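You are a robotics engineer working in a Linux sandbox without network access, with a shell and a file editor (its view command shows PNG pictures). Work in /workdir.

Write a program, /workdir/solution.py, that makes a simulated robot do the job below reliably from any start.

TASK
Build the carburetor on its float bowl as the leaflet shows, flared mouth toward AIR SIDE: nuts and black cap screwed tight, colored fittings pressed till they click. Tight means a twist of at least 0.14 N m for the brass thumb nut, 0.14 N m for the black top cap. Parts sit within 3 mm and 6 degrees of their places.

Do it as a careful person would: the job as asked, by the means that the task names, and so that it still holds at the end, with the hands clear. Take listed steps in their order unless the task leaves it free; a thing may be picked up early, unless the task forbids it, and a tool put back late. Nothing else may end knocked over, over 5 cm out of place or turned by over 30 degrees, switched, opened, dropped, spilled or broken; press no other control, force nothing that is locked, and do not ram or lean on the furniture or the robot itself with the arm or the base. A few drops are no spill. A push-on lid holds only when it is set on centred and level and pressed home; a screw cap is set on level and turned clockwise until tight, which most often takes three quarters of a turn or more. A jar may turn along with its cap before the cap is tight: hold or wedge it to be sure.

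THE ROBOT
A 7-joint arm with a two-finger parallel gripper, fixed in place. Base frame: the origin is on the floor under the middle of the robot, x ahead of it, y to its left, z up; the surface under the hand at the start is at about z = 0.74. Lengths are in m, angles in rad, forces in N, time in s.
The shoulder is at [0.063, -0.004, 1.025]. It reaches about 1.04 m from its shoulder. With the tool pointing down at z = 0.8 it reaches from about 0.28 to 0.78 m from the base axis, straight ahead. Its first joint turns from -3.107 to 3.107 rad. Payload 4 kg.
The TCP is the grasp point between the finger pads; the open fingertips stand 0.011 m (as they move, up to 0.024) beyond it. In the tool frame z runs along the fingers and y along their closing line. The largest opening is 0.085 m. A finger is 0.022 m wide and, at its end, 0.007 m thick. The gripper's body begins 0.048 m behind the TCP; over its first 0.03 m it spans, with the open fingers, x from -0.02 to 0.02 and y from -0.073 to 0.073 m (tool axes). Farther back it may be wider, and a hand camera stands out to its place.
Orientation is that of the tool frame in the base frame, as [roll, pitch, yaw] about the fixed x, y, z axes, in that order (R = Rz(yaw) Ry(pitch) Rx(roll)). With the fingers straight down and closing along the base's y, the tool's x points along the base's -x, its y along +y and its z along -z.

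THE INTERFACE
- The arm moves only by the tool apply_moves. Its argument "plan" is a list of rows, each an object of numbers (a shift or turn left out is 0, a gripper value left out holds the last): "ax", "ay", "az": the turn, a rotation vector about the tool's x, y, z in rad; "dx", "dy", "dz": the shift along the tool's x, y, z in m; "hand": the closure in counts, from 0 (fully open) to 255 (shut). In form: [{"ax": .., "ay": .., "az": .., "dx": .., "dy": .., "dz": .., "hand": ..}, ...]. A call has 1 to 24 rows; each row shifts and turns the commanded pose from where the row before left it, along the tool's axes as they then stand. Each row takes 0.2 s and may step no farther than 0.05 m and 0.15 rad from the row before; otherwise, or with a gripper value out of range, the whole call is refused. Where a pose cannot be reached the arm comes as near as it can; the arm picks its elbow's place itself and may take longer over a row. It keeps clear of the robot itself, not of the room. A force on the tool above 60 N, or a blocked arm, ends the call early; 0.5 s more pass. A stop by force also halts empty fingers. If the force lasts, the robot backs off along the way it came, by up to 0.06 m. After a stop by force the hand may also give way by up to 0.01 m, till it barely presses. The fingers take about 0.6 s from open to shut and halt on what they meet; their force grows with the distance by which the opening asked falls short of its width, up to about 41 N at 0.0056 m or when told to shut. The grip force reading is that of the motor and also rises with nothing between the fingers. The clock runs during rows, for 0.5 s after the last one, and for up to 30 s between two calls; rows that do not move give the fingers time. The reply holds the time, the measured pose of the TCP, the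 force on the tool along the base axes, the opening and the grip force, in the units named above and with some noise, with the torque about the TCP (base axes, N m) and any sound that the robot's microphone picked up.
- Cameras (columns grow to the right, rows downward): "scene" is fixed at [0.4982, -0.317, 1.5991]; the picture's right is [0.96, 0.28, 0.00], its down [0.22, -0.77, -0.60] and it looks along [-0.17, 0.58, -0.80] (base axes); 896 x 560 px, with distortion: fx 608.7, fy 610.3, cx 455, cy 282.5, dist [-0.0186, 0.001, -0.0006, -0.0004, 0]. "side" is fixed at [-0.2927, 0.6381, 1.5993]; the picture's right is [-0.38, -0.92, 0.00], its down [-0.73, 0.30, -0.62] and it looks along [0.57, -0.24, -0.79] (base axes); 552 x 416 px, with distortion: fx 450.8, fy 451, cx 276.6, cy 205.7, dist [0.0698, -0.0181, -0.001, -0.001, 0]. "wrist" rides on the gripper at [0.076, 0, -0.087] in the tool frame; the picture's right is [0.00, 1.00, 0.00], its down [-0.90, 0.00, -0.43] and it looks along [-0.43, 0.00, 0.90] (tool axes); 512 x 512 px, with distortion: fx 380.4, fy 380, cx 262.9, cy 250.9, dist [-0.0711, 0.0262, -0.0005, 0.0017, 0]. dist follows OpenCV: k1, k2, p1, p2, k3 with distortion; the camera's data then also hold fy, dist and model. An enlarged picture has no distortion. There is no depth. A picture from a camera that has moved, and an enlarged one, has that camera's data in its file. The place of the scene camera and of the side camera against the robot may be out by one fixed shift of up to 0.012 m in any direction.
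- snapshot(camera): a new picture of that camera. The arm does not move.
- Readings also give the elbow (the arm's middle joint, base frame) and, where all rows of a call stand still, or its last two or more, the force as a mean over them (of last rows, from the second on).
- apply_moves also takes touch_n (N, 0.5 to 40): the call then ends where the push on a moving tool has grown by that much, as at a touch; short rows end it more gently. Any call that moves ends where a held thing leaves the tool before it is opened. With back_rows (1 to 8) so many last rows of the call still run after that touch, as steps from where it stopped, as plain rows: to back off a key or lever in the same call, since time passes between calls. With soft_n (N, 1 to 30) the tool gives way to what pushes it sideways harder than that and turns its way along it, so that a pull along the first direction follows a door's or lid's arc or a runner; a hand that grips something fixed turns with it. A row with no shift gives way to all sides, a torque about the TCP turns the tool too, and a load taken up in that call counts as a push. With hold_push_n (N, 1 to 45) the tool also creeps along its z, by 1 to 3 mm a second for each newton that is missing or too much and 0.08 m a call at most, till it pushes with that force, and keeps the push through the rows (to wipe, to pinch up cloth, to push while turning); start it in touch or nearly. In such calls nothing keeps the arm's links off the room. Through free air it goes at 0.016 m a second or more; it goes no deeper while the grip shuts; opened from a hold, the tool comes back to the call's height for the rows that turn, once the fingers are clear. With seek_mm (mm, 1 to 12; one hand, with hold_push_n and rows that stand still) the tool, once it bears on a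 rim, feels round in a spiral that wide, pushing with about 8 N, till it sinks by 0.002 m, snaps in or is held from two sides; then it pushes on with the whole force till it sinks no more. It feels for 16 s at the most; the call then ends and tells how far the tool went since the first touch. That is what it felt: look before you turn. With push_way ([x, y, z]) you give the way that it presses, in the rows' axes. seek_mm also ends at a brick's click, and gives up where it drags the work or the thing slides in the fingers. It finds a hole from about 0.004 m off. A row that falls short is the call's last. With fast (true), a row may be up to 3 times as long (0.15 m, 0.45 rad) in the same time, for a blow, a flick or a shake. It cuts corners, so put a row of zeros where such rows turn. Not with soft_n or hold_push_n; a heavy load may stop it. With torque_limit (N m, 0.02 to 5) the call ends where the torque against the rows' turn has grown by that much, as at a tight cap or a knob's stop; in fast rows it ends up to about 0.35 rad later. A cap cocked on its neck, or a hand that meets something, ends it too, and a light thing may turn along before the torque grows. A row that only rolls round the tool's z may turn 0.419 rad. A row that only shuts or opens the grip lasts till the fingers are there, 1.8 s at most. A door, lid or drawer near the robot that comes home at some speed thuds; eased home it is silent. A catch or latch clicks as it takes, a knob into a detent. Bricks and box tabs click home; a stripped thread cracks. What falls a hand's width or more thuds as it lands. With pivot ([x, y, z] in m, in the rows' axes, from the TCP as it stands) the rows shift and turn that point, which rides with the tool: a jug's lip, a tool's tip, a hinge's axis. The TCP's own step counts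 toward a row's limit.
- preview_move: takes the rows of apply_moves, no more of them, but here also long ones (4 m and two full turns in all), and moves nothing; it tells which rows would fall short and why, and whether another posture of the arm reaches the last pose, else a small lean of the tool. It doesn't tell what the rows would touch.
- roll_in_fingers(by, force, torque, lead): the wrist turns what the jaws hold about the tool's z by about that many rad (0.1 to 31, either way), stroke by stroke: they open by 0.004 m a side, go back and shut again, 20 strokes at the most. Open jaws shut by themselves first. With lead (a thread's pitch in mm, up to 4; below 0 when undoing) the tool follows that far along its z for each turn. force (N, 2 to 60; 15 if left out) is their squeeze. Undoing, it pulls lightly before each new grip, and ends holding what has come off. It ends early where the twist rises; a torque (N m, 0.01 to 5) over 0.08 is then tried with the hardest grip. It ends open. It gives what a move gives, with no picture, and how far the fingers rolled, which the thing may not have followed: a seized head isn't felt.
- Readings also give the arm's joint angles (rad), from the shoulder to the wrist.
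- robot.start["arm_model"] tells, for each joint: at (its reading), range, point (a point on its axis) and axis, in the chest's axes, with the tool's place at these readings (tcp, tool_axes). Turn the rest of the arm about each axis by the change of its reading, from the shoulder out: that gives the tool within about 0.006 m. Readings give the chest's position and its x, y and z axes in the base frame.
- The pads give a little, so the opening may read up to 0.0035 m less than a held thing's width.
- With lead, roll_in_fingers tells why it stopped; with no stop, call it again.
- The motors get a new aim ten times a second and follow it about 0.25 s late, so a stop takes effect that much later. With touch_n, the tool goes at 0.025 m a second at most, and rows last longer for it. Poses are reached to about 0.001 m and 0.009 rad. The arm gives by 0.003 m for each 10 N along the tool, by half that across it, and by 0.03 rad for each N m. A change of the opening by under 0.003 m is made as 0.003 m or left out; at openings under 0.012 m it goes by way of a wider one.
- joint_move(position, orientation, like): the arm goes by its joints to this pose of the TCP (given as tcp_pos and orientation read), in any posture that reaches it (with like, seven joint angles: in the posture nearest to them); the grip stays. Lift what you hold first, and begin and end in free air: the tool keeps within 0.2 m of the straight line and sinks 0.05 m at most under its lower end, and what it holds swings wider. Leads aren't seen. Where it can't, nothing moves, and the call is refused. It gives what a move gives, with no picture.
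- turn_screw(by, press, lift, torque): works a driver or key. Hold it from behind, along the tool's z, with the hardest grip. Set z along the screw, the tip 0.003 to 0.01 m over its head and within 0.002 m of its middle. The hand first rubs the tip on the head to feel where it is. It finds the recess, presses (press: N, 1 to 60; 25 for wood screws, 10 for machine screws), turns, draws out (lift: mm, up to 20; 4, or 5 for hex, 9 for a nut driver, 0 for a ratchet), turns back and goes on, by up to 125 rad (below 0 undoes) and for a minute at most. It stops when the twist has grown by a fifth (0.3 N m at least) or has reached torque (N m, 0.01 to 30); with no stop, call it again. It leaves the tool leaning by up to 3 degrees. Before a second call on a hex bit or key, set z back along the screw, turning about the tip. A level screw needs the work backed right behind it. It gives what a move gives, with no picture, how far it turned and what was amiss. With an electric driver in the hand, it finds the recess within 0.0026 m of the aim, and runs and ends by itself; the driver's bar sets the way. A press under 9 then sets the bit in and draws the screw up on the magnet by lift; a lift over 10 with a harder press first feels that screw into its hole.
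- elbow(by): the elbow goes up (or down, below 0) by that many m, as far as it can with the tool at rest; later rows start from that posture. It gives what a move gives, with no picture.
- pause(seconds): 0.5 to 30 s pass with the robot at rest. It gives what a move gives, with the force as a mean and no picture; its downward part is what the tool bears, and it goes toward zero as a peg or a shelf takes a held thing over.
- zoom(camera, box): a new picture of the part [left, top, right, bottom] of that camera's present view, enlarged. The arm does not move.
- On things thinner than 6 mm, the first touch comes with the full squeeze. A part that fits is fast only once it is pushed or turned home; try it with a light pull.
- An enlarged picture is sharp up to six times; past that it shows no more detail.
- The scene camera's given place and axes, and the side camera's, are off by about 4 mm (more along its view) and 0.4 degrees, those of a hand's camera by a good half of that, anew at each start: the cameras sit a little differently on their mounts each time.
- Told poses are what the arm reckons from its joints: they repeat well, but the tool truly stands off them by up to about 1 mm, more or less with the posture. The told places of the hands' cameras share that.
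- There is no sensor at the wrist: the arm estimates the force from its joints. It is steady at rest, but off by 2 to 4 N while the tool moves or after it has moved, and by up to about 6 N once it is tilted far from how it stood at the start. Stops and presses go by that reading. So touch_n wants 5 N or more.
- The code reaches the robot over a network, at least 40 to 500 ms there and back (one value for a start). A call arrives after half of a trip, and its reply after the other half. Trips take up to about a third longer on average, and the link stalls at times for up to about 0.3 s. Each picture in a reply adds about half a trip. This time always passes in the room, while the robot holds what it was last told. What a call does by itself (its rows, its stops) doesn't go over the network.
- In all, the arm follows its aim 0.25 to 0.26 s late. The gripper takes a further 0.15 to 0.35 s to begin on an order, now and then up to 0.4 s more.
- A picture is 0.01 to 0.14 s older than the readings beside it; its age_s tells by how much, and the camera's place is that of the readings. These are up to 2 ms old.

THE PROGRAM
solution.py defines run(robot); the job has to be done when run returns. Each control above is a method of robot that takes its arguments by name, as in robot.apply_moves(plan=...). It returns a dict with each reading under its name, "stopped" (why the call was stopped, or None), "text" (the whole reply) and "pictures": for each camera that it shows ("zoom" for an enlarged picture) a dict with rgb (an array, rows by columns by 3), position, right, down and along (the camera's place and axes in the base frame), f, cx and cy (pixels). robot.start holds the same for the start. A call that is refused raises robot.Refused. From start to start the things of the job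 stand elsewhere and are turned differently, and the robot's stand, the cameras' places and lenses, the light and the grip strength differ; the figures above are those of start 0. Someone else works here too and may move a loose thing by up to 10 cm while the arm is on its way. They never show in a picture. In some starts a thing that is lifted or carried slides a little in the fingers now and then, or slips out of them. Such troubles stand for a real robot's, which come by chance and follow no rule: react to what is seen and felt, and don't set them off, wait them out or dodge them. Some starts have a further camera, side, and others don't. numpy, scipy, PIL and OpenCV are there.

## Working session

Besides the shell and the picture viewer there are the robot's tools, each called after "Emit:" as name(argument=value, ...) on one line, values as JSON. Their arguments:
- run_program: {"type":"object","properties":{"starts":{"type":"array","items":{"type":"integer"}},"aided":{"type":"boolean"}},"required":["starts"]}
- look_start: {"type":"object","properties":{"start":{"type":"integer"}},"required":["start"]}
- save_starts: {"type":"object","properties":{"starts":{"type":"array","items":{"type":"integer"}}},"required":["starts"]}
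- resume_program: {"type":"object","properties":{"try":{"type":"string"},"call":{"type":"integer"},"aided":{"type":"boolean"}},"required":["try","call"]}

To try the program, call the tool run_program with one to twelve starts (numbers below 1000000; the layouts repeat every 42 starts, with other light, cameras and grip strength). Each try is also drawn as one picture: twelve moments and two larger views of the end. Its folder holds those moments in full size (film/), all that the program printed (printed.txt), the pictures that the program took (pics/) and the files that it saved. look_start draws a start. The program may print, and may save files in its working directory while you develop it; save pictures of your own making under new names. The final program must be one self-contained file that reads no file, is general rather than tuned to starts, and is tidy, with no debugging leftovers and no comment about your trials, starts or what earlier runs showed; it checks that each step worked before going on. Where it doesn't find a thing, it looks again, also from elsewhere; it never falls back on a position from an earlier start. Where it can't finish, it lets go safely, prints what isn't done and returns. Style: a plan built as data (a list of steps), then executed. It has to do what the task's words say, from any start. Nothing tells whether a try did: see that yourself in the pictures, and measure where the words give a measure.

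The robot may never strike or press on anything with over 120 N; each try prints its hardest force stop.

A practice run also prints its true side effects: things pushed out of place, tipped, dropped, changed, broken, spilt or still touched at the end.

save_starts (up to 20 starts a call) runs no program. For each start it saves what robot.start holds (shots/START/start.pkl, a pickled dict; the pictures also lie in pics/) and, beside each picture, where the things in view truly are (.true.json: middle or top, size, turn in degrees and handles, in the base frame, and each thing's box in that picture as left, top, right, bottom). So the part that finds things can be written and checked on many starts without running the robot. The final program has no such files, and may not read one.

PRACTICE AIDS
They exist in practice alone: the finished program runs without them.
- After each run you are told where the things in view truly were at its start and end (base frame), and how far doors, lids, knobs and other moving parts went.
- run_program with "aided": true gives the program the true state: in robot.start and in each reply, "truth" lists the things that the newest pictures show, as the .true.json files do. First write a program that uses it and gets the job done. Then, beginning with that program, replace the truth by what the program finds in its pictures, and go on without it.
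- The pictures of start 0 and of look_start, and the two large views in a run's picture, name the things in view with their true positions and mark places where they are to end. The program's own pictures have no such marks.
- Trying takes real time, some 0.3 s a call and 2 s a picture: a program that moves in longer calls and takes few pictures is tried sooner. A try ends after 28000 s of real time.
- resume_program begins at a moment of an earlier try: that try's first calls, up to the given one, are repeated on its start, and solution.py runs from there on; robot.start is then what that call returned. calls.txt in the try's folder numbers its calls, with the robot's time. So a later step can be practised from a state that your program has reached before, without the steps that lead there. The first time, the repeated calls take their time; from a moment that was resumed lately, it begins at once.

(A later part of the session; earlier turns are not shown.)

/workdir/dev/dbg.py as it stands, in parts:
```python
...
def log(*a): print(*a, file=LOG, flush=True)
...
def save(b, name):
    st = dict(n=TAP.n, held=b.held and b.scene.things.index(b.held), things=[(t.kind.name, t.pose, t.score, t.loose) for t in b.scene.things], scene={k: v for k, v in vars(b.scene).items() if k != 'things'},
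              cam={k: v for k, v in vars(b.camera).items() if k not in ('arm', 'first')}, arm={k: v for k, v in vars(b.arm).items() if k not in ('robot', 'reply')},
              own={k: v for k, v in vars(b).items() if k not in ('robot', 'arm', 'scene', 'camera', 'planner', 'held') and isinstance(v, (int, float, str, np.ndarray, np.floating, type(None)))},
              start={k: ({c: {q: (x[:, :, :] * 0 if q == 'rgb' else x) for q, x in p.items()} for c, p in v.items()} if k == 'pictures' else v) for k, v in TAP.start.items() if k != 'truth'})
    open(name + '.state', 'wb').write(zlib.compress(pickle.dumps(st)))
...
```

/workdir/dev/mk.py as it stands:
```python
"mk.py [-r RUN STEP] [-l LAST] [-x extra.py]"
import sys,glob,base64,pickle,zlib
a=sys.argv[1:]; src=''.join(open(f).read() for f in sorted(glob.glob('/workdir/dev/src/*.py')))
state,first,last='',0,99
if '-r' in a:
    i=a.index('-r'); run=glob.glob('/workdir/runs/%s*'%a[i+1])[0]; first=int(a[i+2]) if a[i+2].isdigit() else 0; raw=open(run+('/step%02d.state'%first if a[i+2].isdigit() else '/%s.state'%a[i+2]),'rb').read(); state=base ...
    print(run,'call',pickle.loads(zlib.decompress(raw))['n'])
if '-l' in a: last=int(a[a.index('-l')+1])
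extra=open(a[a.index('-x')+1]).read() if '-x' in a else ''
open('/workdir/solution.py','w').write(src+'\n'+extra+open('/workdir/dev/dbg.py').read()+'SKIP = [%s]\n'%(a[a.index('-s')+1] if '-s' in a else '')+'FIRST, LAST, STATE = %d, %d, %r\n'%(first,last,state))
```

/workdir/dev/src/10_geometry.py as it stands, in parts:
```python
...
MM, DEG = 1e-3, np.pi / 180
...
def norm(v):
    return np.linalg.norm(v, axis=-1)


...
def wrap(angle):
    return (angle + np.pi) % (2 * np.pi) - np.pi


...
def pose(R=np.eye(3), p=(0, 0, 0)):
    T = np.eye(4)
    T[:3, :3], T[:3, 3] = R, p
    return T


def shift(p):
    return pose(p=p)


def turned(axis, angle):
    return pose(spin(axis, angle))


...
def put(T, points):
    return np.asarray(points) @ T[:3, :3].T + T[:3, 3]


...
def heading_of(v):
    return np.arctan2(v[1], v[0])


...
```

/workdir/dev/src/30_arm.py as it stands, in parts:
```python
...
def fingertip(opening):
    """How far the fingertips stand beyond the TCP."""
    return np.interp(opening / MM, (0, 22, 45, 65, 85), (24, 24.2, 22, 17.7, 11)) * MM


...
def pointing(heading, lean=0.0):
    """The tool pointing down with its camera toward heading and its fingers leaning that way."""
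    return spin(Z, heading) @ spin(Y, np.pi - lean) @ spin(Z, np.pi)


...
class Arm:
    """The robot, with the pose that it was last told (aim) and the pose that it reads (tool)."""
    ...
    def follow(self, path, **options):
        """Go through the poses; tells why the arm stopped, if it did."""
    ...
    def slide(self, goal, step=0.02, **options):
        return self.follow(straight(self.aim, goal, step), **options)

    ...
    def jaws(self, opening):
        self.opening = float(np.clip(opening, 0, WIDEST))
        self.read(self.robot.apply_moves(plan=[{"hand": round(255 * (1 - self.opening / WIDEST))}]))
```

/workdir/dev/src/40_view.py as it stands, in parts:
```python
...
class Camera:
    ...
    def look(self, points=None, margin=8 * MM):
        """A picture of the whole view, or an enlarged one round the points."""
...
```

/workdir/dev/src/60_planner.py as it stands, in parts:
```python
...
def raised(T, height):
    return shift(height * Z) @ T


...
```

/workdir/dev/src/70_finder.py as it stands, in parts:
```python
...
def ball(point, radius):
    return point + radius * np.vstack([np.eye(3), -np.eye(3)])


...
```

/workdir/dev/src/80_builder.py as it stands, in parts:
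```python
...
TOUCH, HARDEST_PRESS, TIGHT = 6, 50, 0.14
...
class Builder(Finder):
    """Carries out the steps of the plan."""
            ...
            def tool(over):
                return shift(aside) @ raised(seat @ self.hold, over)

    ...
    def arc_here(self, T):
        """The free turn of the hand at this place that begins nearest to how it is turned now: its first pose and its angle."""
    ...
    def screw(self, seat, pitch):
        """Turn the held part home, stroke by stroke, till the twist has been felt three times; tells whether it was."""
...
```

```bash
cd /workdir; cat dev/src/40_view.py dev/src/50_scene.py
```

```text
# ----------------------------------------------------------------- pictures

class View:
    """A picture without distortion, with its camera's pose and what the hand hides in it."""

    def __init__(self, picture):
        self.rgb, self.focal, self.centre = picture["rgb"], picture["f"], np.array([picture["cx"], picture["cy"]])
        if picture.get("dist") is not None:
            lens = np.array([[self.focal, 0, picture["cx"]], [0, picture["fy"], picture["cy"]], [0, 0, 1]])
            plain = lens.copy()
            plain[1, 1] = self.focal
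            self.rgb = cv2.undistort(self.rgb, lens, np.array(picture["dist"], float), None, plain)
        axes = Rotation.from_matrix(np.array([picture["right"], picture["down"], picture["along"]]).T)
        self.told = self.pose = pose(axes.as_matrix(), picture["position"])
        self.size = np.array(self.rgb.shape[1::-1])
        self.blind, self.tone = np.zeros(self.rgb.shape[:2], np.uint8), np.zeros(3)
        if picture.get("dist") is not None:
            self.blind[~self.rgb.any(2) & ~np.pad(np.ones(self.size[::-1] - 40, bool), 20)] = 1

    @cached_property
    def smooth(self):
        return cv2.GaussianBlur(self.rgb.astype(np.float32), (0, 0), 0.7)

    @cached_property
    def tint(self):
        """Redness, blueness and lightness of each pixel."""
        red, green, blue = np.log(self.smooth + 10).transpose(2, 0, 1)
        return np.dstack([red - green, blue - green, green])

    @cached_property
    def colours(self):
        """Which pixels can be of which colour, judged against the table's tone."""
        red, blue, light = (self.tint - self.tone).transpose(2, 0, 1)
        mint = (red - 0.3 * light < -0.3) & (blue < 0.1)
        table = (red < 0.1) & (blue < 0.2) & ~mint
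        return {"table": table, "mint": mint, "blue": blue > 0.3, "red": (red > 0.95) & (blue > -0.75),
                "teak": (red < 1.05) & (red + 0.15 * np.minimum(blue, 0) > 0.46),
                "brass": (red - 0.1 * np.minimum(blue + 0.3, 0) > 0.15) & (red + 0.1 * blue < 0.48) & (blue + 0.3 * (0.5 - light) < -0.05) & (light > -1.1),
                "wood": (red > 0.24) & (red < 0.5) & (blue < 0.08) & (light > -1.1),
                "steel": (red > 0.08) & (red < 0.36) & (blue > -0.15) & (blue < 0.3) & (light > -1),
                "black": (red > 0.08) & (red < 0.55) & (blue + 0.5 * light > -1.7) & (blue < 0.3) & (light < -0.05)
                & ((blue > -0.1) | (light < -1)),
                "wire": (red > 0.06) & (red < 0.33) & (blue > -0.05) & (blue < 0.3),
                "dusk": red > 0.12, "no paper": table | (red > 0.6) & (light > -0.8)}

    def patch(self, point, radius, count):
        """The part of the picture within radius of a point, count pixels across."""
        part, at = copy(self), self.pixels(point)
        for cached in ("smooth", "tint", "colours"):
            part.__dict__.pop(cached, None)
        scale = count / (2 * radius * self.focal / self.depth(point))
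        warp = np.c_[scale * np.eye(2), count / 2 - scale * at]
        rgb = cv2.GaussianBlur(self.rgb, (0, 0), 0.35 / scale) if scale < 0.6 else self.rgb
        part.rgb = cv2.warpAffine(rgb, warp, (count, count), borderMode=cv2.BORDER_REPLICATE)
        part.blind = cv2.warpAffine(self.blind, warp, (count, count), flags=cv2.INTER_NEAREST, borderValue=1)
        part.focal, part.centre, part.size = scale * self.focal, warp @ (*self.centre, 1), np.array([count, count])
        return part

    def depth(self, points):
        return (points - self.pose[:3, 3]) @ self.pose[:3, 2]

    def pixels(self, points):
        seen = put(inv(self.pose), points)
        return self.focal * seen[..., :2] / np.maximum(seen[..., 2:], 0.005) + self.centre

    def ground(self, pixels, z):
        """Where the rays of these pixels meet the level z."""
        pixels = np.asarray(pixels, float)
        rays = np.concatenate([(pixels - self.centre) / self.focal, np.ones_like(pixels[..., :1])], -1) @ self.pose[:3, :3].T
        return self.pose[:3, 3] + rays * (z - self.pose[2, 3]) / np.minimum(rays[..., 2:], -1e-3)

    def sample(self, layer, pixels, outside=0):
        spot = np.round(pixels).astype(int)
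        inside = ((spot >= 2) & (spot < self.size - 2)).all(-1)
        spot = np.clip(spot, 0, self.size - 1)
        return np.where(inside, layer[spot[..., 1], spot[..., 0]], outside)

    def draw(self, shape, T):
        """The shape's picture, as the number of each pixel's colour in shape.colours (0: not there)."""
        layer = np.zeros(self.blind.shape, np.uint8)
        seen = put(inv(self.pose) @ T, shape.corners)
        at = np.round(8 * (self.focal * seen[:, :2] / np.maximum(seen[:, 2:], 0.005) + self.centre)).astype(np.int32)
        for piece, number in sorted(shape.pieces, key=lambda entry: -seen[entry[0], 2].min()):
            if seen[piece, 2].min() > 0.005:
                cv2.fillConvexPoly(layer, cv2.convexHull(at[piece]), number, shift=3)
        return layer

    def edges_near(self, spots, ways, reach):
        """For each model edge: its normal in the picture, the way to the best edge there, and that edge's weight."""
        at = self.pixels(spots)
        along = unit(self.pixels(spots + 1e-4 * ways) - at)
        normal = along[:, ::-1] * (1, -1)
        reach = max(reach * self.focal / np.median(self.depth(spots)), 2.5)
        gap = max(0.5, reach / 16)
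        count = int(reach / gap) + 3
        steps = np.arange(-count, count + 1) * gap
        profile = 0
        for side in (-1.5, 0, 1.5):
            where = ((at + side * along)[:, None] + steps[:, None] * normal[:, None]).astype(np.float32)
            profile = profile + cv2.remap(self.smooth, where, None, cv2.INTER_CUBIC, borderMode=cv2.BORDER_REPLICATE) / 3
        slope = norm(profile[:, 2:] - profile[:, :-2]) / (2 * gap)
        before, peak, after = slope[:, :-2], slope[:, 1:-1], slope[:, 2:]
        merit = ((peak >= before) & (peak > after)) * np.minimum(peak, 25) ** 0.7 * np.exp(-1.4 * (steps[2:-2] / reach) ** 2)
        best = np.arange(len(spots)), merit.argmax(1)
        between_steps = 0.5 * (before - after)[best] / ((before - 2 * peak + after)[best] - 1e-9)
        way = steps[2:-2][best[1]] + gap * np.clip(between_steps, -1, 1)
        return normal, way, (merit[best] > 0) * np.clip((peak[best] - 1.5) / 6, 0, 1)


def fit(shape, T, views, slack, axes=np.eye(3), screens=(), reaches=(3, 2, 1.5, 1, 0.7, 0.5, 0.5), mount=None):
    """Move a shape till its edges lie on those in the views.

    slack tells how far it may be off along and about the axes (mm, degrees), and screens are
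    (shape, pose) pairs that may hide it. A mount (the camera's error as a twist) is improved too.
    In a single view the apparent size is left free, as it tells too little about the distance.
    Returns the pose and the share of the edges that were met.
    """
    frame = pose(axes, put(T, shape.middle))
    local, move, met = inv(frame) @ T, np.zeros(6), []
    firm = 1 / np.r_[np.maximum(slack, 1e-3) * np.repeat((MM, DEG), 3), np.repeat((3 * MM, 0.3 * DEG), 3), 0.03] ** 2
    for reach in np.array(reaches) * MM:
        A, b, met = np.diag(firm), -firm * np.r_[move, np.zeros(6) if mount is None else mount, 0], []
        for view in views:
            eye = view.pose[:3, 3]
            spots, ways = shape.edges(put(inv(T), eye))
            spots, ways = put(T, spots), ways @ T[:3, :3].T
            shown = view.sample(view.blind, view.pixels(spots), 1) == 0
            for screen, where in screens:
                shown &= ~screen.hides(put(inv(where), spots), put(inv(where), eye))
            if shown.sum() < 8:
                continue
            spots = spots[shown]
            normal, way, weight = view.edges_near(spots, ways[shown], reach)
            seen = put(inv(view.pose), spots)
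            pixel = seen[:, 2] / view.focal
            miss, blur = way * pixel, max(0.3 * MM, 0.8 * np.median(pixel))
            pull = np.c_[normal, -(normal * seen[:, :2]).sum(1) / seen[:, 2]]
            push = pull @ view.pose[:3, :3].T @ axes
            arms = put(inv(frame), spots)
            J = np.c_[push, np.cross(arms, push), -pull, -np.cross(seen, pull), (arms * push).sum(1) * (len(views) == 1)]
            J[:, 6:12] *= mount is not None
            met += list(weight * (abs(miss) < 1.5 * blur))
            weight = weight / (1 + (miss / max(0.3 * reach, 0.6 * blur)) ** 2) * min(1, 40 / len(spots)) / blur ** 2
            A += J.T @ (J * weight[:, None])
            b += J.T @ (weight * miss)
        step = np.linalg.solve(A, b)
        move += step[:6]
        T = frame @ twist(move) @ local
        if mount is not None:
            mount += step[6:12]
            for view in views:
                view.pose = view.told @ twist(mount)
    return T, np.mean(met) if met else 0.0


class Camera:
    """The camera on the hand."""

    def __init__(self, arm):
        self.arm, self.error, self.tone = arm, np.zeros(6), np.zeros(3)
        self.first = View(arm.robot.start["pictures"]["wrist"])
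        self.told, self.count = inv(arm.tool) @ self.first.told, 1

    @property
    def mount(self):
        return self.told @ twist(self.error)

    def gaze(self, point, heading, lean, distance):
        """The tool's pose from which the camera looks at a point."""
        axes = pointing(heading, lean)
        return pose(axes, point - axes @ put(self.mount, distance * Z))

    def look(self, points=None, margin=8 * MM):
        """A picture of the whole view, or an enlarged one round the points."""
        if points is None:
            view = View(self.arm.robot.snapshot(camera="wrist")["pictures"]["wrist"])
        else:
            self.first.pose = self.arm.tool @ self.mount
            at, size = self.first.pixels(points), self.first.size
            side = np.ptp(at, axis=0).max() + 2 * margin * self.first.focal / self.first.depth(points).mean()
            side = int(np.clip(side, size.min() / 6, size.min()))
            left, top = (int(n) for n in np.clip((at.min(0) + at.max(0) - side) / 2, 0, size - side))
            view = View(self.arm.robot.zoom(camera="wrist", box=[left, top, left + side, top + side])["pictures"]["zoom"])
        self.count += 1
        self.told = self.told @ twist(untwist(inv(self.arm.tool @ self.told) @ view.told) / self.count * (self.count < 20))
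        view.pose = view.told @ twist(self.error)
        view.tool = self.arm.aim = self.arm.tool = view.told @ inv(self.told)
        view.blind |= view.draw(hand_shape(self.arm.width), view.tool) > 0
        view.tone = self.tone
        return view


# ---------------------------------------------------------- what stands where

FARTHEST = 1.0


def grown(mask, pixels):
    size = 2 * max(int(round(pixels)), 1) + 1
    return cv2.dilate(mask.astype(np.uint8), cv2.getStructuringElement(cv2.MORPH_ELLIPSE, (size, size))) > 0


def explained(view, things):
    """The pixels that show these things or the hand."""
    known = view.blind > 0
    for thing in things:
        shape, depth = thing.kind.shape, view.depth(thing.middle)
        if depth > 0.03 and (abs(view.pixels(thing.middle) - view.size / 2) < view.size / 2 + 2 * shape.reach * view.focal / depth).all():
            layer = view.draw(shape, thing.pose)
            known |= grown(layer > 0, max(3 * MM, 0.04 * shape.reach) * view.focal / depth) & np.any(
                [view.colours[colour] for colour in shape.colours if colour in view.colours], axis=0)
            if not any(colour in ("teak", "wood") for colour in shape.colours):
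                known |= grown(layer > 0, 2 * MM * view.focal / depth)
    return known


class Outline:
    """Compares a kind's coloured outline with one spot of a picture."""

    def __init__(self, view, kind, point, play, others):
        self.shape = kind.shape
        radius = 1.15 * self.shape.reach + play
        count = int(np.clip(2 * radius / (0.8 * MM), 64, 160))
        self.view, self.pixel = view.patch(point, radius, count), 2 * radius / count
        self.play = max(int(play / self.pixel), 1)
        self.free = ~explained(self.view, others)
        self.masks = {number + 1: self.view.colours[colour] & self.free
                      for number, colour in enumerate(self.shape.colours) if colour in self.view.colours}

    def match(self, T):
        """How well it matches at best near this pose (0 to 1), the share of it in sight, and the pixel of its middle."""
        def overlap(mask, stencil):
            inner = stencil[self.play:-self.play, self.play:-self.play]
            return cv2.matchTemplate(mask.astype(np.float32), inner.astype(np.float32), cv2.TM_CCORR)

        layer = self.view.draw(self.shape, T)
        inside = np.isin(layer, list(self.masks))
        rim = grown(inside, max(4 * MM, 0.15 * self.shape.reach) / self.pixel) & (layer == 0)
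        hit = sum(overlap(mask, layer == number) for number, mask in self.masks.items())
        sight, whole = overlap(self.free, inside), inside.sum() + 1
        score = hit / (0.7 * sight + 0.3 * whole + overlap(np.any(list(self.masks.values()), axis=0), rim))
        row, column = np.unravel_index(score.argmax(), score.shape)
        return score[row, column], sight[row, column] / whole, self.view.pixels(put(T, self.shape.middle)) + (column, row) - self.play

    def settle(self, T):
        """The score and the pose of the best match, with the thing shifted on its level."""
        score, _, pixel = self.match(T)
        middle = put(T, self.shape.middle)
        return score, shift(self.view.ground(pixel, middle[2]) - middle) @ T


def swung(T, shape, angle):
    """The pose turned about the upright through the shape's middle."""
    return about(put(T, shape.middle), Z, angle) @ T


class Scene:
    """The table, the things known on it, and points on whatever else stands there."""

    def __init__(self):
        self.table, self.things = 0.74, []
        self.top, self.clutter = np.zeros((0, 3)), np.zeros((0, 3))

    def the(self, kind):
        return next((thing for thing in self.things if thing.kind is kind), None)

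    def others(self, thing):
        return [other for other in self.things if other is not thing]

    def loose_at(self, thing):
        return [other for other in self.things if other.loose and norm((other.middle - thing.middle)[:2]) < 12 * MM]

    def enter(self, thing):
        """Add a thing, in place of any loose one that was thought to be there."""
        self.things = [other for other in self.things if other not in self.loose_at(thing)] + [thing]

    @contextmanager
    def supposing(self, thing):
        things = self.things
        self.enter(thing)
        try:
            yield
        finally:
            self.things = things

    def hole(self, number):
        rack = self.the(RACK)
        return put(rack.pose, np.array([RACK_HOLES[number], 0, RACK_TOP]) * MM)

    def on_table(self, points, margin=0.0):
        planes = ConvexHull(self.top[:, :2]).equations
        return (points[..., :2] @ planes[:, :2].T + planes[:, 2]).max(-1) < -margin

    def find_table(self, views):
        """Take the green cells of the table's level for its top; gives the top's tone in these views."""
        cells = grid(np.arange(-1.2, 1.2, 0.02), np.arange(-1.2, 1.2, 0.02), [self.table])
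        green, tints = np.zeros(len(cells), bool), []
        for view in views:
            at = view.pixels(cells)
            tint = np.stack([view.sample(view.tint[..., k], at) for k in range(3)], 1)
            here = (tint[:, 0] < -0.05) & (tint[:, 1] < 0) & (tint[:, 2] > 3.8) & (view.sample(view.blind, at, 1) == 0)
            green |= here
            tints.append(tint[here])
        patches, count = ndimage.label(ndimage.binary_opening(green.reshape(120, 120)))
        if count == 0:
            raise Trouble("no table is in sight")
        top = cells[patches.ravel() == 1 + np.bincount(patches.ravel())[1:].argmax()]
        self.top = np.unique(np.vstack([self.top, top]), axis=0)
        return np.median(np.vstack(tints), axis=0)

    def seeds(self, view, kind, others):
        """Pixels amid blobs of the kind's colour that lie on the table, the likeliest first."""
        known = explained(view, others)
        mask = view.colours[kind.colour] & ~known
        if kind is STAND:
            places = grid(*[np.arange(-FARTHEST, FARTHEST, 0.12)] * 2, [self.table + kind.shape.middle[2]])
            found = view.pixels(places[self.on_table(places, -0.05)])
            return found[view.sample(cv2.blur(mask.astype(np.float32), (15, 15)), found) > 0.5]
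        pixel = view.depth(view.ground(view.size / 2, self.table)) / view.focal
        own = 1 + kind.shape.colours.index(kind.colour)
        sample = view.patch(view.ground(view.size / 2, self.table), kind.shape.reach * 1.5, 64)
        area = (sample.draw(kind.shape, shift(view.ground(view.size / 2, self.table)) @ kind.rests[0]) == own).mean()
        area *= (3 * kind.shape.reach / pixel) ** 2
        near, wide = (2 * int(n * kind.shape.reach / pixel) + 1 for n in (0.75, 1.5))
        ground = cv2.blur((view.colours["table"] | known & (view.blind == 0)).astype(np.float32), (wide + 8, wide + 8))
        blobs, seeds = ndimage.label(mask & ~view.colours["table"])[0], []
        apart = (blobs > 0) & (np.bincount(blobs.ravel())[blobs] < near ** 2 * 2)
        for layer in (apart, mask):
            amount = cv2.GaussianBlur(cv2.blur(layer.astype(np.float32), (near, near)), (0, 0), near / 6) * near ** 2
            peaks = (amount == cv2.dilate(amount, np.ones((near, near)))) & (amount > 0.08 * area) & (ground > 0.3)
            found = np.argwhere(peaks)[np.argsort(-np.minimum(amount[peaks] / area, 0.5) - ground[peaks]), ::-1]
            places = view.ground(found, self.table + kind.shape.middle[2])
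            found = found[self.on_table(places, -0.02) & (norm(places[:, :2]) < FARTHEST)][:6]
            seeds += [pixel for pixel in found if all(norm(pixel - other) > near / 4 for other in seeds)]
        return seeds

    def poses_at(self, view, pixel, kind):
        """The rests that a thing can have with its middle at this pixel, and whether it is free to shift there."""
        poses = []
        for support in (0, CRADLE_TOP * MM) if kind is GASKET else (0,):
            for rest in kind.rests:
                middle = view.ground(pixel, self.table + support + put(rest, kind.shape.middle)[2])
                if support or not any(fixed.kind in (BOWL, RACK, CRADLE) and fixed.covers(middle) for fixed in self.things):
                    poses.append(shift((*middle[:2], self.table + support)) @ rest)
        for number in range(len(RACK_HOLES)) if kind.peg and self.the(RACK) else ():
            T = shift(self.hole(number) - kind.peg * MM * Z)
            head = put(T, kind.shape.middle * 1.4)
            if norm(view.ground(pixel, head[2]) - head) < 20 * MM:
                poses.append(T)
        return poses

    def match_at(self, view, pixel, kind, others):
        """The best pose for each way to rest at this pixel, as things with their scores."""
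        shape, found = kind.shape, []
        for T in self.poses_at(view, pixel, kind):
            play = 4 * MM + (0 if kind.peg and T[2, 2] > 0.99 else 0.5 * shape.reach)
            rounds = [np.arange(0, 180 if kind.sides == 2 else 360, 15), (-10, -5, 0, 5, 10), (-3, 0, 3)]
            for angles in [(0,)] if kind.sides == 0 and abs(T[2, 2]) > 0.99 else rounds:
                outline = Outline(view, kind, put(T, shape.middle), play, others)
                score, T = max((outline.settle(swung(T, shape, angle * DEG)) for angle in angles), key=lambda pair: pair[0])
                play = max(0.4 * play, 3 * MM)
            found.append(Thing(kind, T, score))
        return found

    def spot(self, kind, views, others):
        """Likely places of a thing of this kind, the best first."""
        found, tried = [], []
        seeds = [(view, pixel) for view in views for pixel in self.seeds(view, kind, others)]
        for view, pixel in sorted(seeds, key=lambda seed: norm(seed[1] - seed[0].size * (0.5, 0.4))):
            place = view.ground(pixel, self.table + kind.shape.middle[2])
            if sum(norm(place - earlier) < 0.6 * kind.shape.reach for earlier in tried) < 2:
                tried.append(place)
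                found += [thing for thing in self.match_at(view, pixel, kind, others) if thing.score > 0.25]
        found = sorted(found, key=lambda thing: -thing.score)[:20]
        for thing in found:
            thing.score = self.likeness(thing, views, others)
        return sorted(found, key=lambda thing: -thing.score)

    def likeness(self, thing, views, others):
        """How well the views that show its place agree with a thing (0 to 1)."""
        total, weights = 0, 0.1
        for view in views:
            if view.depth(thing.middle) > 0.05 and (abs(view.pixels(thing.middle) / view.size - 0.5) < 0.5).all():
                score, sight, _ = Outline(view, thing.kind, thing.middle, 3 * MM, others).match(thing.pose)
                total, weights = total + sight ** 2 * score, weights + sight ** 2
        return total / weights

    def find_stand(self, views, steady):
        """A leaflet stand whose edges show in the steady views and which covers no bare table, or None."""
        found = []
        for guess in self.spot(STAND, views, self.things)[:6:2]:
            for aside, angle in ((0, 0), (80, 0), (-80, 0), (0, 15), (0, -15)):
                T, met = fit(STAND.shape, guess.pose @ shift(aside * MM * X) @ turned(Z, angle * DEG), steady,
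                             (30, 30, 0, 0, 0, 5), reaches=(30, 30, 20, 20, 10, 10, 5, 3, 2))
                bare = np.concatenate([view.colours["no paper"][(view.draw(STAND.shape, T) > 0) & (view.blind == 0)] for view in steady])
                found.append(Thing(STAND, T, met - 10 * bare.sum() / (len(bare) + 1), False))
        return max((stand for stand in found if stand.score > 0.45), key=lambda stand: stand.score, default=None)

    def carve(self, views):
        """Keep as clutter the space over the table that no view shows to be free."""
        cell = 10 * MM
        low, high = self.top.min(0), self.top.max(0)
        axes = np.arange(low[0], high[0], cell), np.arange(low[1], high[1], cell), self.table + np.arange(cell / 2, 0.34, cell)
        points = grid(*axes)
        left = np.flatnonzero(np.repeat(self.on_table(points[::len(axes[2])], 0.02), len(axes[2])))
        for view, doubt in views:
            free = view.colours["table"] & (view.blind == 0)
            for thing in self.things:
                free |= grown(view.draw(thing.kind.shape, thing.pose), doubt * view.focal / max(view.depth(thing.middle), 0.2))
            free = cv2.morphologyEx(free.astype(np.uint8), cv2.MORPH_CLOSE, np.ones((2, 2))) & (view.blind == 0)
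            room = view.sample(cv2.distanceTransform(free, cv2.DIST_L2, 3), view.pixels(points[left]))
            left = left[room * view.depth(points[left]) / view.focal < doubt]
        solid = np.zeros([len(axis) for axis in axes], bool)
        solid.flat[left] = True
        solid = np.logical_and.accumulate(solid, axis=2)
        self.clutter = points[(solid & ~ndimage.binary_erosion(solid)).ravel()]
```

```bash
cd /workdir; grep -E "'hand': (255|213)" runs/019_start0/log.txt | cut -c1-120 | head -4; for s in 46 47 65 28; do echo "start $s"; grep -E "'hand': 255" runs/032_start$s/log.txt | cut -c1-110 | head -3; grep "# twist" runs/032_start$s/log.txt | awk '{printf "%s ", $3}'; echo; done; grep -E "'hand': 255" runs/031_start46/log.txt | head -3 | cut -c1-110;  grep "# twist" runs/031_start46/log.txt | awk '{printf "%s ", $3}'
```

```text
  296 apply {'n': 1, 'hand': 255} z=97.6 F=[-1.8  2.4  0.5] tz=0.150 w=21.6 g=40  
  337 apply {'n': 1, 'hand': 255} z=97.7 F=[-0.5  3.3  0.5] tz=-0.010 w=21.6 g=41  
start 46
  668 apply {'n': 1, 'hand': 255} z=175.4 F=[ 0.8 -1.9  0.9] tz=0.010 w=0.0 g=20  
  767 apply {'n': 1, 'hand': 255} z=186.7 F=[ 0.6 -2.6  0.2] tz=-0.060 w=0.0 g=20  
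  802 apply {'n': 1, 'hand': 255} z=188.3 F=[-1.  -1.1 -1.5] tz=-0.060 w=0.0 g=19  
0.21 0.15 0.06 -0.04 0.26 0.29 0.11 0.26 0.16 0.25 0.08 0.14 0.04 0.22 0.18 -0.01 0.35 0.06 0.53 0.45 0.50 
start 47
  681 apply {'n': 1, 'hand': 255} z=172.7 F=[-0.5  1.6 -0.6] tz=-0.080 w=0.0 g=28  
  765 apply {'n': 1, 'hand': 255} z=188.9 F=[ 0.   2.  -0.9] tz=-0.200 w=0.0 g=29  
  800 apply {'n': 1, 'hand': 255} z=190.2 F=[-1.2  2.2 -1.2] tz=-0.170 w=0.0 g=28  
0.05 0.17 0.10 -0.06 0.10 0.20 0.18 0.04 0.23 0.12 0.26 0.17 0.23 -0.07 0.18 0.22 0.45 
start 65
  629 apply {'n': 1, 'hand': 255} z=175.5 F=[3.2 1.7 0.7] tz=-0.110 w=0.0 g=28  
  686 apply {'n': 1, 'hand': 255} z=186.9 F=[ 2.6  1.2 -1. ] tz=-0.160 w=0.0 g=27  
  722 apply {'n': 1, 'hand': 255} z=188.1 F=[ 4.4  2.7 -0.4] tz=-0.230 w=0.0 g=25  
0.28 0.19 0.23 0.21 0.13 0.14 0.19 0.10 0.14 0.17 0.38 0.34 0.04 0.10 0.18 0.19 0.27 
start 28
  627 apply {'n': 1, 'hand': 255} z=175.5 F=[ 0.2 -0.1  0.4] tz=0.190 w=0.0 g=34  
  726 apply {'n': 1, 'hand': 255} z=188.5 F=[ 0.6 -0.3  1.6] tz=0.010 w=0.0 g=33  
  763 apply {'n': 1, 'hand': 255} z=188.8 F=[0.6 0.2 0.2] tz=0.100 w=0.0 g=32  
0.24 0.21 0.21 0.14 0.13 0.03 0.21 0.14 0.26 0.14 0.22 0.17 0.04 0.34 0.31 0.27 
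  438 apply {'n': 1, 'hand': 255} z=99.8 F=[0.2 0.3 0.4] tz=0.120 w=22.1 g=25  
  448 apply {'n': 1, 'hand': 255} z=99.7 F=[0.1 0.7 1. ] tz=0.060 w=22.1 g=24  
  458 apply {'n': 1, 'hand': 255} z=99.9 F=[1.3 1.9 1. ] tz=0.070 w=22.1 g=25  
0.20 0.03 0.12 0.18 0.05 0.07 0.01 0.14 0.04 0.19 0.11 0.24 0.28 0.32 0.10 -0.03 -0.09 0.02 -0.06 0.25 0.09 -0.07 0.12 0.01 0.06 0.14 0.17 0.05 0.04 0.12 0.10 -0.14 0.10 0.08 0.02 0.09 -0.14 -0.00 -0.04 -0.03 0.01 0.07 0.22 
```

```bash
cd /workdir; cat runs/031_start46/printed.txt | tail -12 | cut -c1-150; grep -E "^==|# twist|# truth|# check|# over" runs/031_start46/log.txt | sed -n '14,80p' | cut -c1-100 | awk '/twist/{printf "%s ", $3; next} {print}'; sed -n '/^== 5/,/^== 6/p' runs/031_start46/log.txt | tail -38 | cut -c1-140
```

```text
Done: first float on its pin
Done: second float on its pin
Done: gasket over the studs
Done: body over the studs
Done: first thumb nut
Done: second thumb nut
Done: white inlet in the side boss
Done: blue choke in the rear boss
Done: yellow vent in the front boss
Done: slide in the tower
Done: needle in the slide
Stopped: the slide spring was not found. Not done: spring in the slide; black cap on the tower; red boot on the cap.
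# over 4.91
# check 0.86 [-0.   0.   0.1  0.3  0.4  0.3]
# truth green bowl gasket [-1.5 -0.3] z [52, 55] tilt 0 yaw -0.4
== 3 body over the studs call 144 cpu 67 wall 524
# over -0.11
# check 0.84 [-0.2  0.8  0.4  0.1 -0.1 -0. ]
# truth carburetor body [-1.5 -1.7] z [55, 133] tilt 0 yaw -0.4
== 4 first thumb nut call 173 cpu 69 wall 574
# over 0.82
# over 6.88
0.20 0.03 0.12 0.18 0.05 0.07 0.01 0.14 0.04 0.19 0.11 0.24 0.28 # check 1.00 [-0.7 -0.9  0.7 -0.2 -0.4  0. ]
# truth brass thumb nut [-65.2   0.1] z [60, 90] tilt 0
== 5 second thumb nut call 469 cpu 76 wall 1050
# over 1.19
# over 6.43
0.32 0.10 -0.03 -0.09 0.02 -0.06 0.25 0.09 -0.07 0.12 0.01 0.06 0.14 0.17 0.05 0.04 0.12 0.10 -0.14 0.10 0.08 0.02 0.09 -0.14 -0.00 -0.04 -0.03 0.01 0.07 0.22 # check 1.00 [-0.6 -0.4  1.1 -0.2 -0.7  0. ]
# truth brass thumb nut [62.8 -1.4] z [60, 90] tilt 0
# truth brass thumb nut [-65.2   0.1] z [60, 90] tilt 0
== 6 white inlet in the side boss call 928 cpu 80 wall 1915
# over 1.25
# check 0.98 [-0.1  0.5  0.2  0.  -0.2 -0. ]
# truth white fuel inlet [ 26.6 -20.3] z [90, 126] tilt 0
== 7 blue choke in the rear boss call 959 cpu 83 wall 1968
# over 0.86
  897 apply {'n': 1, 'hand': 255} z=98.9 F=[-1.2 -0.9 -1.1] tz=-0.080 w=21.6 g=25  
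  898 apply {'torque_limit': 0.4, 'n': 5} z=98.2 F=[0.6 0.3 0.5] tz=-0.040 w=21.6 g=25  
  899 apply {'n': 1} z=98.1 F=[ 0.4 -3.  -0.1] tz=-0.090 w=22.1 g=24  
  900 apply {'n': 1} z=98.1 F=[ 2.  -2.4  0.3] tz=0.050 w=22.1 g=25  
  901 apply {'n': 1} z=98.3 F=[0.7 0.9 0.1] tz=-0.060 w=22.1 g=25  
  902 apply {'n': 1, 'hand': 169} z=99.0 F=[ 0.8 -1.9 -0.4] tz=-0.190 w=28.8 g=0  
  903 apply {'n': 1} z=99.1 F=[ 0.8 -2.2 -0.3] tz=-0.050 w=28.8 g=0  
  904 apply {'n': 1} z=99.1 F=[ 0.8 -2.2  0.1] tz=-0.070 w=28.8 g=0  
  905 apply {'n': 1} z=99.2 F=[ 0.7 -2.   0.4] tz=0.000 w=28.8 g=0  
# twist 0.01 [-9.  5. -6. -5. -7.  0.]
  906 apply {'n': 5} z=99.3 F=[ 0.5 -1.9 -0.1] tz=-0.260 w=28.8 g=0  
  907 apply {'n': 1, 'hand': 255} z=99.2 F=[ 0.5 -1.9 -0.2] tz=-0.310 w=21.6 g=25  
  908 apply {'torque_limit': 0.4, 'n': 5} z=98.1 F=[ 0.2 -1.  -0.2] tz=-0.220 w=21.6 g=25 stopped in row 4: the torque grew by the amount as
  909 apply {'n': 1} z=98.1 F=[ 0.9 -1.5 -0.1] tz=0.020 w=22.1 g=25  
  910 apply {'n': 1} z=98.1 F=[ 0.2 -1.8 -0.2] tz=0.050 w=22.1 g=25  
  911 apply {'n': 1} z=98.0 F=[ 0.5 -2.  -1. ] tz=-0.120 w=22.1 g=25  
  912 apply {'n': 1, 'hand': 169} z=98.1 F=[ 0.5 -1.3 -1.1] tz=-0.250 w=29.3 g=0  
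  913 apply {'n': 1} z=97.8 F=[ 0.4 -1.1 -0.7] tz=-0.150 w=29.3 g=0  
  914 apply {'n': 1} z=98.0 F=[ 0.7 -1.3 -1. ] tz=-0.110 w=29.3 g=0  
  915 apply {'n': 1} z=98.1 F=[ 0.4 -1.  -1.1] tz=0.000 w=29.3 g=0  
# twist 0.07 [  2.   5. -12. -15. -11.   0.]
  916 apply {'n': 4} z=100.4 F=[ 0.9 -0.6  0.4] tz=-0.140 w=29.3 g=0  
  917 apply {'n': 1, 'hand': 255} z=100.1 F=[0.9 0.5 0.5] tz=-0.090 w=21.6 g=25  
  918 apply {'torque_limit': 0.4, 'n': 5} z=98.6 F=[-0.6  0.8  0.4] tz=-0.060 w=21.6 g=25  
  919 apply {'n': 1} z=98.7 F=[-1.8 -3.7  0.7] tz=0.020 w=22.1 g=25  
  920 apply {'n': 1} z=98.8 F=[-1.4 -3.7  1.3] tz=-0.040 w=22.1 g=24  
  921 apply {'n': 1} z=98.8 F=[ 0.7 -2.1  0.9] tz=0.190 w=22.1 g=25  
  922 apply {'n': 1, 'hand': 169} z=99.0 F=[ 0.6 -1.6  1. ] tz=-0.120 w=28.8 g=0  
  923 apply {'n': 1} z=99.4 F=[-0.5 -1.9  1. ] tz=-0.140 w=28.8 g=0  
  924 apply {'n': 1} z=99.4 F=[-0.6 -1.7  0.5] tz=-0.180 w=28.8 g=0  
  925 apply {'n': 1} z=99.5 F=[-0.6 -1.7  1. ] tz=-0.170 w=28.8 g=0  
# twist 0.22 [  2.  -4.  19. -14. -18. -17.]
  926 apply {'n': 1, 'hand': 166} z=99.5 F=[-0.6 -1.8  0.9] tz=-0.170 w=28.8 g=0  
  927 apply {'n': 6} z=143.8 F=[-0.7 -2.7 -1.6] tz=-0.150 w=28.8 g=0  
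# check 1.00 [-0.6 -0.4  1.1 -0.2 -0.7  0. ]
# truth brass thumb nut [62.8 -1.4] z [60, 90] tilt 0
# truth brass thumb nut [-65.2   0.1] z [60, 90] tilt 0
== 6 white inlet in the side boss call 928 cpu 80 wall 1915
```

```bash
cd /workdir; ls runs/031_start46/line*.state | xargs -n1 basename | tr '\n' ' '; cat > dev/exp/nut7.py <<'EOF'
def nutz(b, part, seat):
    v = b.camera.look(put(seat, ball(.02 * Z, .03)))
    t = [t for t in TAP.truth if t['name'].split()[-1] == part.kind.name.split()[-1] and norm(np.array(t['centre'][:2]) - seat[:2, 3]) < .01]
    log('# nut', [(x['foot_top_z'][0], x['yaw']) for x in t], (v.tool - seat)[:3, 3] / MM)

def experiment(self):
    arm, part, seat = self.arm, self.held, self.seat_
    arm.slide(raised(seat @ self.hold, -2 * MM), 1.5 * MM, touch_n=TOUCH)
    rb = Arm.roll_back
    def roll_back(a, goal):
        r = rb(a, goal); nutz(self, part, seat); a.aim = goal; return r
    Arm.roll_back = roll_back
    grip = part.kind.grips[0]
    deep = pose(pointing(0), ((grip.zone[1] - grip.bite - 1) * MM + fingertip(self.grip)) * Z)
    start, arc = self.arc_here(seat @ deep)
    log('screw', self.screw(seat, MM))
    for shut in (1, 0):
        arm.roll_back(start); arm.slide(start @ turned(Z, 10 * DEG))
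        if shut: arm.jaws(0)
        rows = []
        for k in range(50 if shut else 25):
            arm.follow([start @ turned(Z, (11 + k) * DEG)] * 3)
            rows.append((arm.torque[2] * 100, wrap(heading_of(arm.tool[:3, 0]) - heading_of(arm.aim[:3, 0])) / DEG * 100, arm.width / MM))
        for r in np.array(rows).T: log('# profile', shut, ' '.join('%.0f' % x if abs(x - 22) > 1 or x == round(x) else '%.1f' % x for x in r))
        arm.jaws(self.grip + 7 * MM)
    arm.roll_back(start); arm.jaws(0); f = []
    for k in range(8):
        arm.follow([raised(start, 1.5 * MM * (k + 1))] * 3); f.append(arm.force[2])
    arm.jaws(self.grip + 7 * MM); arm.follow([arm.aim] * 3)
    log('# pull', np.array(f), arm.force[2])
EOF
python3 dev/mk.py -r 031_start46 $(ls runs/031_start46/line*.state | xargs -n1 basename | sed 's/.state//' | awk '{n=substr($0,5)+0; if(n>469&&n<600) print n}' | sort -n | tail -1 | sed 's/^/line/') -x dev/exp/nut7.py
```

```text
line1003.state line1027.state line1062.state line1094.state line1120.state line140.state line165.state line195.state line229.state line492.state line526.state line57.state line948.state line979.state line99.state /workdir/runs/031_start46 call 526
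```

Emit:
resume_program(try="031_start46", call=526, aided=true)

```text
start 46: the program ran to its end; ended at 1691 s after 550 calls; force stops 0; side effects: none; picture: runs/036_start46/film.png
truly, at the start (base frame, m): black float middle [0.41, 0.265, 0.752], turned 121.0 degrees; black float middle [0.084, 0.661, 0.752], turned 119.0 degrees; green bowl gasket middle [0.106, 0.502, 0.755], turned -45.0 degrees; carburetor body middle [0.29, 0.398, 0.779], turned 114.0 degrees; throttle slide middle [0.477, 0.24, 0.769], turned 73.0 degrees; brass jet needle middle [0.588, 0.262, 0.778], turned -45.0 degrees; slide spring middle [0.326, 0.228, 0.752], turned 92.0 degrees; brass thumb nut middle [0.287, 0.65, 0.751], turned 24.0 degrees; brass thumb nut middle [0.471, 0.494, 0.751], turned -60.0 degrees; black top cap middle [0.769, 0.182, 0.758], turned -29.0 degrees; red cable boot middle [0.585, 0.301, 0.748], turned -70.0 degrees; blue choke plunger middle [0.623, 0.066, 0.748], turned -101.0 degrees; yellow vent cap middle [0.672, 0.177, 0.773], turned -45.0 degrees; white fuel inlet middle [0.714, 0.134, 0.779], turned -45.0 degrees
truly, at the end (base frame, m): black float middle [0.482, 0.366, 0.776], turned 135.0 degrees; black float middle [0.459, 0.39, 0.776], turned 135.0 degrees; green bowl gasket middle [0.47, 0.378, 0.793], turned 135.0 degrees; carburetor body middle [0.469, 0.376, 0.834], turned -45.0 degrees; throttle slide middle [0.477, 0.24, 0.769], turned 73.0 degrees; brass jet needle middle [0.588, 0.262, 0.778], turned -45.0 degrees; slide spring middle [0.326, 0.228, 0.752], turned 92.0 degrees; brass thumb nut middle [0.515, 0.333, 0.815], turned -81.0 degrees; brass thumb nut middle [0.425, 0.424, 0.815],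 turned -91.0 degrees; black top cap middle [0.769, 0.182, 0.758], turned -29.0 degrees; red cable boot middle [0.585, 0.301, 0.748], turned -70.0 degrees; blue choke plunger middle [0.623, 0.066, 0.748], turned -101.0 degrees; yellow vent cap middle [0.672, 0.177, 0.773], turned -45.0 degrees; white fuel inlet middle [0.714, 0.134, 0.779], turned -45.0 degrees; tip-up leaflet middle [0.796, 0.365, 0.873], turned 135.0 degrees; carburetor leaflet middle [0.49, 0.713, 0.873], turned -36.0 degrees
```

```bash
cd /workdir; grep -E "^# nut|^# twist|^# pro|^# pull|^screw|Trace|Error" runs/036_start46/log.txt | awk '/^# nut/{gsub(/[\[\](),]/,""); printf "%s/%s ", $3*1000-740, $4; next} /twist/{printf "T%s ", $3; next} {print ""; print}' | cut -c1-1500
```

```text
66/-150.0 66/125.0 65/48.0 65/-37.0 65/-123.0 65/151.0 64/65.0 64/-19.0 64/-102.0 64/173.0 63/87.0 63/3.0 63/-82.0 63/-167.0 62/107.0 62/22.0 62/-62.0 62/-146.0 62/129.0 61/43.0 61/-41.0 61/-126.0 61/149.0 60/63.0 60/-22.0 T0.20 60/-76.0 T0.05 60/-77.0 T0.18 60/-77.0 T0.15 60/-77.0 T-0.16 60/-78.0 T0.27 60/-78.0 T0.12 60/-78.0 T0.08 60/-78.0 T0.06 60/-79.0 T-0.07 60/-79.0 T0.06 60/-79.0 T0.15 60/-79.0 T0.11 60/-79.0 T-0.09 60/-79.0 T0.11 60/-79.0 T0.06 60/-79.0 T0.10 60/-79.0 T0.26 60/-79.0 T-0.01 60/-79.0 T0.06 60/-79.0 T0.06 60/-80.0 T0.10 60/-80.0 T-0.09 60/-80.0 T-0.10 60/-80.0 T0.19 60/-80.0 T0.09 60/-80.0 T-0.07 60/-80.0 T0.05 60/-80.0 T-0.03 60/-80.0 T0.04 
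screw True
60/-80.0 
# profile 1 14 -5 0 2 2 3 -5 -11 -4 -10 -12 -21 -16 -18 -12 -11 -12 -13 -1 -4 -18 -8 -10 -13 -9 -19 -19 -15 -8 -8 -24 -24 -17 -15 -5 -7 -4 -2 2 9 4 3 0 -8 -5 -2 -3 -1 -3 1

# profile 1 45 53 45 24 27 24 21 35 3 34 42 28 48 56 24 55 24 32 57 54 17 25 33 53 33 47 32 35 43 23.0 37 57 25 45 53 33 64 38 64 43 46 43 62 25 45 59 33 47 32 18

# profile 1 22.1 22.1 22.1 22.1 22.1 21.6 21.6 21.6 21.6 21.6 21.6 21.6 21.6 21.6 21.6 21.6 22.1 22.1 22.1 22.1 22.1 22.1 22.1 22.1 22.1 22.1 22.1 22.1 21.6 21.6 21.6 21.6 21.6 21.6 21.6 21.6 21.6 21.6 21.6 22.1 22.1 22.1 22.1 22.1 22.1 22.1 22.1 22.1 22.1 22.1
60/-81.0 
# profile 0 -23 -22 -26 -23 -12 1 -4 -9 2 -4 -14 -15 -13 -10 -22 -22 -22 -6 -2 -1 6 3 -6 -9 -26

# profile 0 28 25 27 24 21.1 24 26 23 26 22.6 25 28 25 4 7 27 24 26 23 26 28 37 33 36 4

# profile 0 29 29 29 29 29 29 29 29 29 29 29 29 29 29 29 29 29 29 29 29 29 29 29 29 29
60/-81.0 
# pull [ -4.5  -7.8 -12.5 -13.7 -13.3 -13.7 -13.6 -13.8] 2.0
```

```bash
cd /workdir; for d in runs/03[012]_*; do echo -n "$(basename $d | cut -d_ -f2 | cut -c6-):"; grep -E "'hand': 255.* w=0\.[0-9]" $d/log.txt | sed -E 's/.* g=([0-9]+).*/\1/' | sort -n | awk '{a[NR]=$1} END{printf "%s ", a[int((NR+1)/2)]}'; done; echo
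cat > dev/exp/nut8.py <<'EOF'
def nutz(b, part, seat):
    aim = b.arm.aim; v = b.camera.look(put(seat, ball(.02 * Z, .03))); b.arm.aim = aim
    t = [t for t in TAP.truth if t['name'].split()[-1] == part.kind.name.split()[-1] and norm(np.array(t['centre'][:2]) - seat[:2, 3]) < .01]
    log('# nut', [(x['foot_top_z'][0], x['yaw'], x['tilt']) for x in t], (v.tool - seat)[:3, 3] / MM)

def experiment(self):
    arm, part, seat = self.arm, self.held, self.seat_
    arm.slide(raised(seat @ self.hold, -2 * MM), 1.5 * MM, touch_n=TOUCH)
    fo = Arm.follow
    Arm.follow = lambda a, path, torque_limit=None, **k: fo(a, path, **k)
    n = [0]
    def lt(self):
        self.arm.jaws(self.grip + 7 * MM); n[0] += 1; return float(n[0] > 2)
    Builder.let_twist = lt
    grip = part.kind.grips[0]
    deep = pose(pointing(0), ((grip.zone[1] - grip.bite - 1) * MM + fingertip(self.grip)) * Z)
    start, arc = self.arc_here(seat @ deep)
    log('screw', self.screw(seat, MM)); nutz(self, part, seat)
    arm.roll_back(start); self.start_, self.arc_ = start, arc; save(self, 'home'); log('# home', TAP.n)
    mid = start @ turned(Z, arc / 2); F = lambda: arm.force @ mid[:3, :3]
    for push in (0, 2, 4, 6, 8):
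        arm.slide(mid); arm.follow([mid] * 3); f0 = F(); arm.jaws(0)
        T = mid @ shift(push * MM * Y); arm.slide(T, MM); arm.follow([T] * 3); f = [F() - f0]
        for k in range(6):
            arm.follow([raised(T, 1.5 * MM * (k + 1))] * 3); f.append(F() - f0)
        log('# push', push, 'side', np.array(f)[:, 1], 'pull', np.array(f)[:, 2], 'w %.1f' % (arm.width / MM))
        arm.slide(raised(mid, 9 * MM), 2 * MM); arm.jaws(self.grip + 7 * MM)
    nutz(self, part, seat)
    top = raised(mid, 30 * MM + fingertip(14 * MM) - (mid - seat)[2, 3])
    for press in (6, 12):
        arm.slide(raised(top, 5 * MM)); arm.jaws(14 * MM); arm.follow([arm.aim] * 3); f0 = F()
        T = raised(top, -press * MM); arm.slide(T, 1.5 * MM); arm.follow([T] * 3); f = [F() - f0]
        for k in range(5):
            arm.follow([T @ shift(1.2 * MM * (k + 1) * X)] * 3); f.append(F() - f0)
        log('# top', press, 'drag', np.array(f)[:, 0], 'press', np.array(f)[:, 2], 'w %.1f' % (arm.width / MM))
        arm.slide(raised(arm.aim, (press + 5) * MM), 3 * MM)
    nutz(self, part, seat)
EOF
python3 dev/mk.py -r 032_start46 line221 -x dev/exp/nut8.py
```

```text
12:32 15:30 16:36 17:33 18: 19: 20:36 21:32 22: 26:37 27:35 7:35 23:29 24:32 25:30 28: 29: 46:20 55:28 56:30 60: 61:35 63:26 64:24 28:33 29:31 42:29 43:32 44:29 45:25 46:19 47:28 48:29 50:29 60:29 65:26 
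/workdir/runs/032_start46 call 221
```

Emit:
resume_program(try="032_start46", call=221, aided=true)

```text
start 46: the program ran to its end; ended at 818 s after 206 calls; force stops 0; side effects: none; picture: runs/037_start46/film.png
truly, at the start (base frame, m): black float middle [0.41, 0.265, 0.752], turned 121.0 degrees; black float middle [0.084, 0.661, 0.752], turned 119.0 degrees; green bowl gasket middle [0.106, 0.502, 0.755], turned -45.0 degrees; carburetor body middle [0.29, 0.398, 0.779], turned 114.0 degrees; throttle slide middle [0.477, 0.24, 0.769], turned 73.0 degrees; brass jet needle middle [0.588, 0.262, 0.778], turned -45.0 degrees; slide spring middle [0.326, 0.228, 0.752], turned 92.0 degrees; brass thumb nut middle [0.287, 0.65, 0.751], turned 24.0 degrees; brass thumb nut middle [0.471, 0.494, 0.751], turned -60.0 degrees; black top cap middle [0.769, 0.182, 0.758], turned -29.0 degrees; red cable boot middle [0.585, 0.301, 0.748], turned -70.0 degrees; blue choke plunger middle [0.623, 0.066, 0.748], turned -101.0 degrees; yellow vent cap middle [0.672, 0.177, 0.773], turned -45.0 degrees; white fuel inlet middle [0.714, 0.134, 0.779], turned -45.0 degrees
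truly, at the end (base frame, m): black float middle [0.482, 0.367, 0.776], turned 135.0 degrees; black float middle [0.458, 0.39, 0.776], turned 135.0 degrees; green bowl gasket middle [0.47, 0.378, 0.794], turned 136.0 degrees; carburetor body middle [0.469, 0.377, 0.834], turned -45.0 degrees; throttle slide middle [0.477, 0.24, 0.769], turned 73.0 degrees; brass jet needle middle [0.588, 0.262, 0.778], turned -45.0 degrees; slide spring middle [0.326, 0.228, 0.752], turned 92.0 degrees; brass thumb nut middle [0.287, 0.65, 0.751], turned 24.0 degrees; brass thumb nut middle [0.425, 0.424, 0.815], turned -68.0 degrees; black top cap middle [0.769, 0.182, 0.758], turned -29.0 degrees; red cable boot middle [0.585, 0.301, 0.748], turned -70.0 degrees; blue choke plunger middle [0.623, 0.066, 0.748], turned -101.0 degrees; yellow vent cap middle [0.672, 0.177, 0.773], turned -45.0 degrees; white fuel inlet middle [0.714, 0.134, 0.779], turned -45.0 degrees; carburetor leaflet middle [0.49, 0.713, 0.873], turned -36.0 degrees; tip-up leaflet middle [0.796, 0.365, 0.873], turned 135.0 degrees
```

```bash
cd /workdir; d=$(ls -d runs/*_start46 | tail -1); echo $d; grep -E "^# nut|^# push|^# top|^# home|^screw|Trace|Error|stopped|heard" $d/log.txt | cut -c1-260
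```

```text
runs/037_start46
  222 apply {'touch_n': 6, 'n': 13} z=104.1 F=[-1.  -1.7  1. ] tz=-0.170 w=21.6 g=24 stopped in row 10: TOUCH 
screw True
# nut [(0.8, -68.0, 0)] [-1.1 -0.3 41.3]
# home 338
# push 0 side [2.6 2.9 3.8 5.  5.6 6.9 7.6] pull [-0.3  0.3  3.   5.5  7.8 11.1 12.8] w 22.1
# push 2 side [-3.5 -3.  -3.2 -3.1 -3.  -3.  -2.8] pull [-0.7  4.1  7.8 12.5 14.2 15.  15.6] w 22.1
# push 4 side [-4.6 -4.9 -3.8 -2.9 -3.5 -3.2 -3. ] pull [-1.8 -1.1  2.4  5.1  9.6 11.9 15.5] w 22.1
# push 6 side [-8.8 -7.5 -7.5 -6.7 -6.2 -4.6 -4.4] pull [-3.  -0.5  1.4  4.2  5.   9.5 10.5] w 22.1
# push 8 side [-9.1 -9.5 -8.5 -7.7 -6.6 -6.1 -5.6] pull [-4.4 -3.7 -0.6  2.2  5.1  6.2  7.8] w 22.1
# nut [(0.8, -68.0, 0)] [-0.5  0.1 45.7]
# top 6 drag [-1.2 -2.2 -3.4 -4.7 -5.2 -5.9] press [-12.2 -12.4 -12.5 -12.2 -12.3 -12. ] w 14.9
# top 12 drag [-0.5 -1.7 -2.4 -3.7 -4.6 -6.7] press [-21.2 -20.3 -20.4 -20.2 -20.2 -20.3] w 14.4
# nut [(0.8, -68.0, 0)] [-5.8  2.4 59.1]
```

```bash
cd /workdir; ls runs/032_start42/pics | tail -3; python3 - <<'EOF'
import glob,json,re,os,numpy as np
for d in sorted(glob.glob('/workdir/runs/03[012]_*')):
    fs=[f for f in glob.glob(d+'/**/*.true.json',recursive=True)]
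    print(os.path.basename(d),len(fs),end='; ')
    break
EOF
ls runs/032_start42/film | head -30; tail -5 runs/032_start42/printed.txt | cut -c1-200
```

```text
996_zoom.png
998_zoom.json
998_zoom.png
030_start12 0; 00_0s.png
01_39s.png
02_151s.png
03_226s.png
04_349s.png
05_491s.png
06_754s.png
07_1029s.png
08_1269s.png
09_1481s.png
10_1831s.png
11_2057s.png
Done: needle in the slide
Done: spring in the slide
Done: black cap on the tower
red boot on the cap: the red cable boot is no longer at its place
Done: red boot on the cap
```

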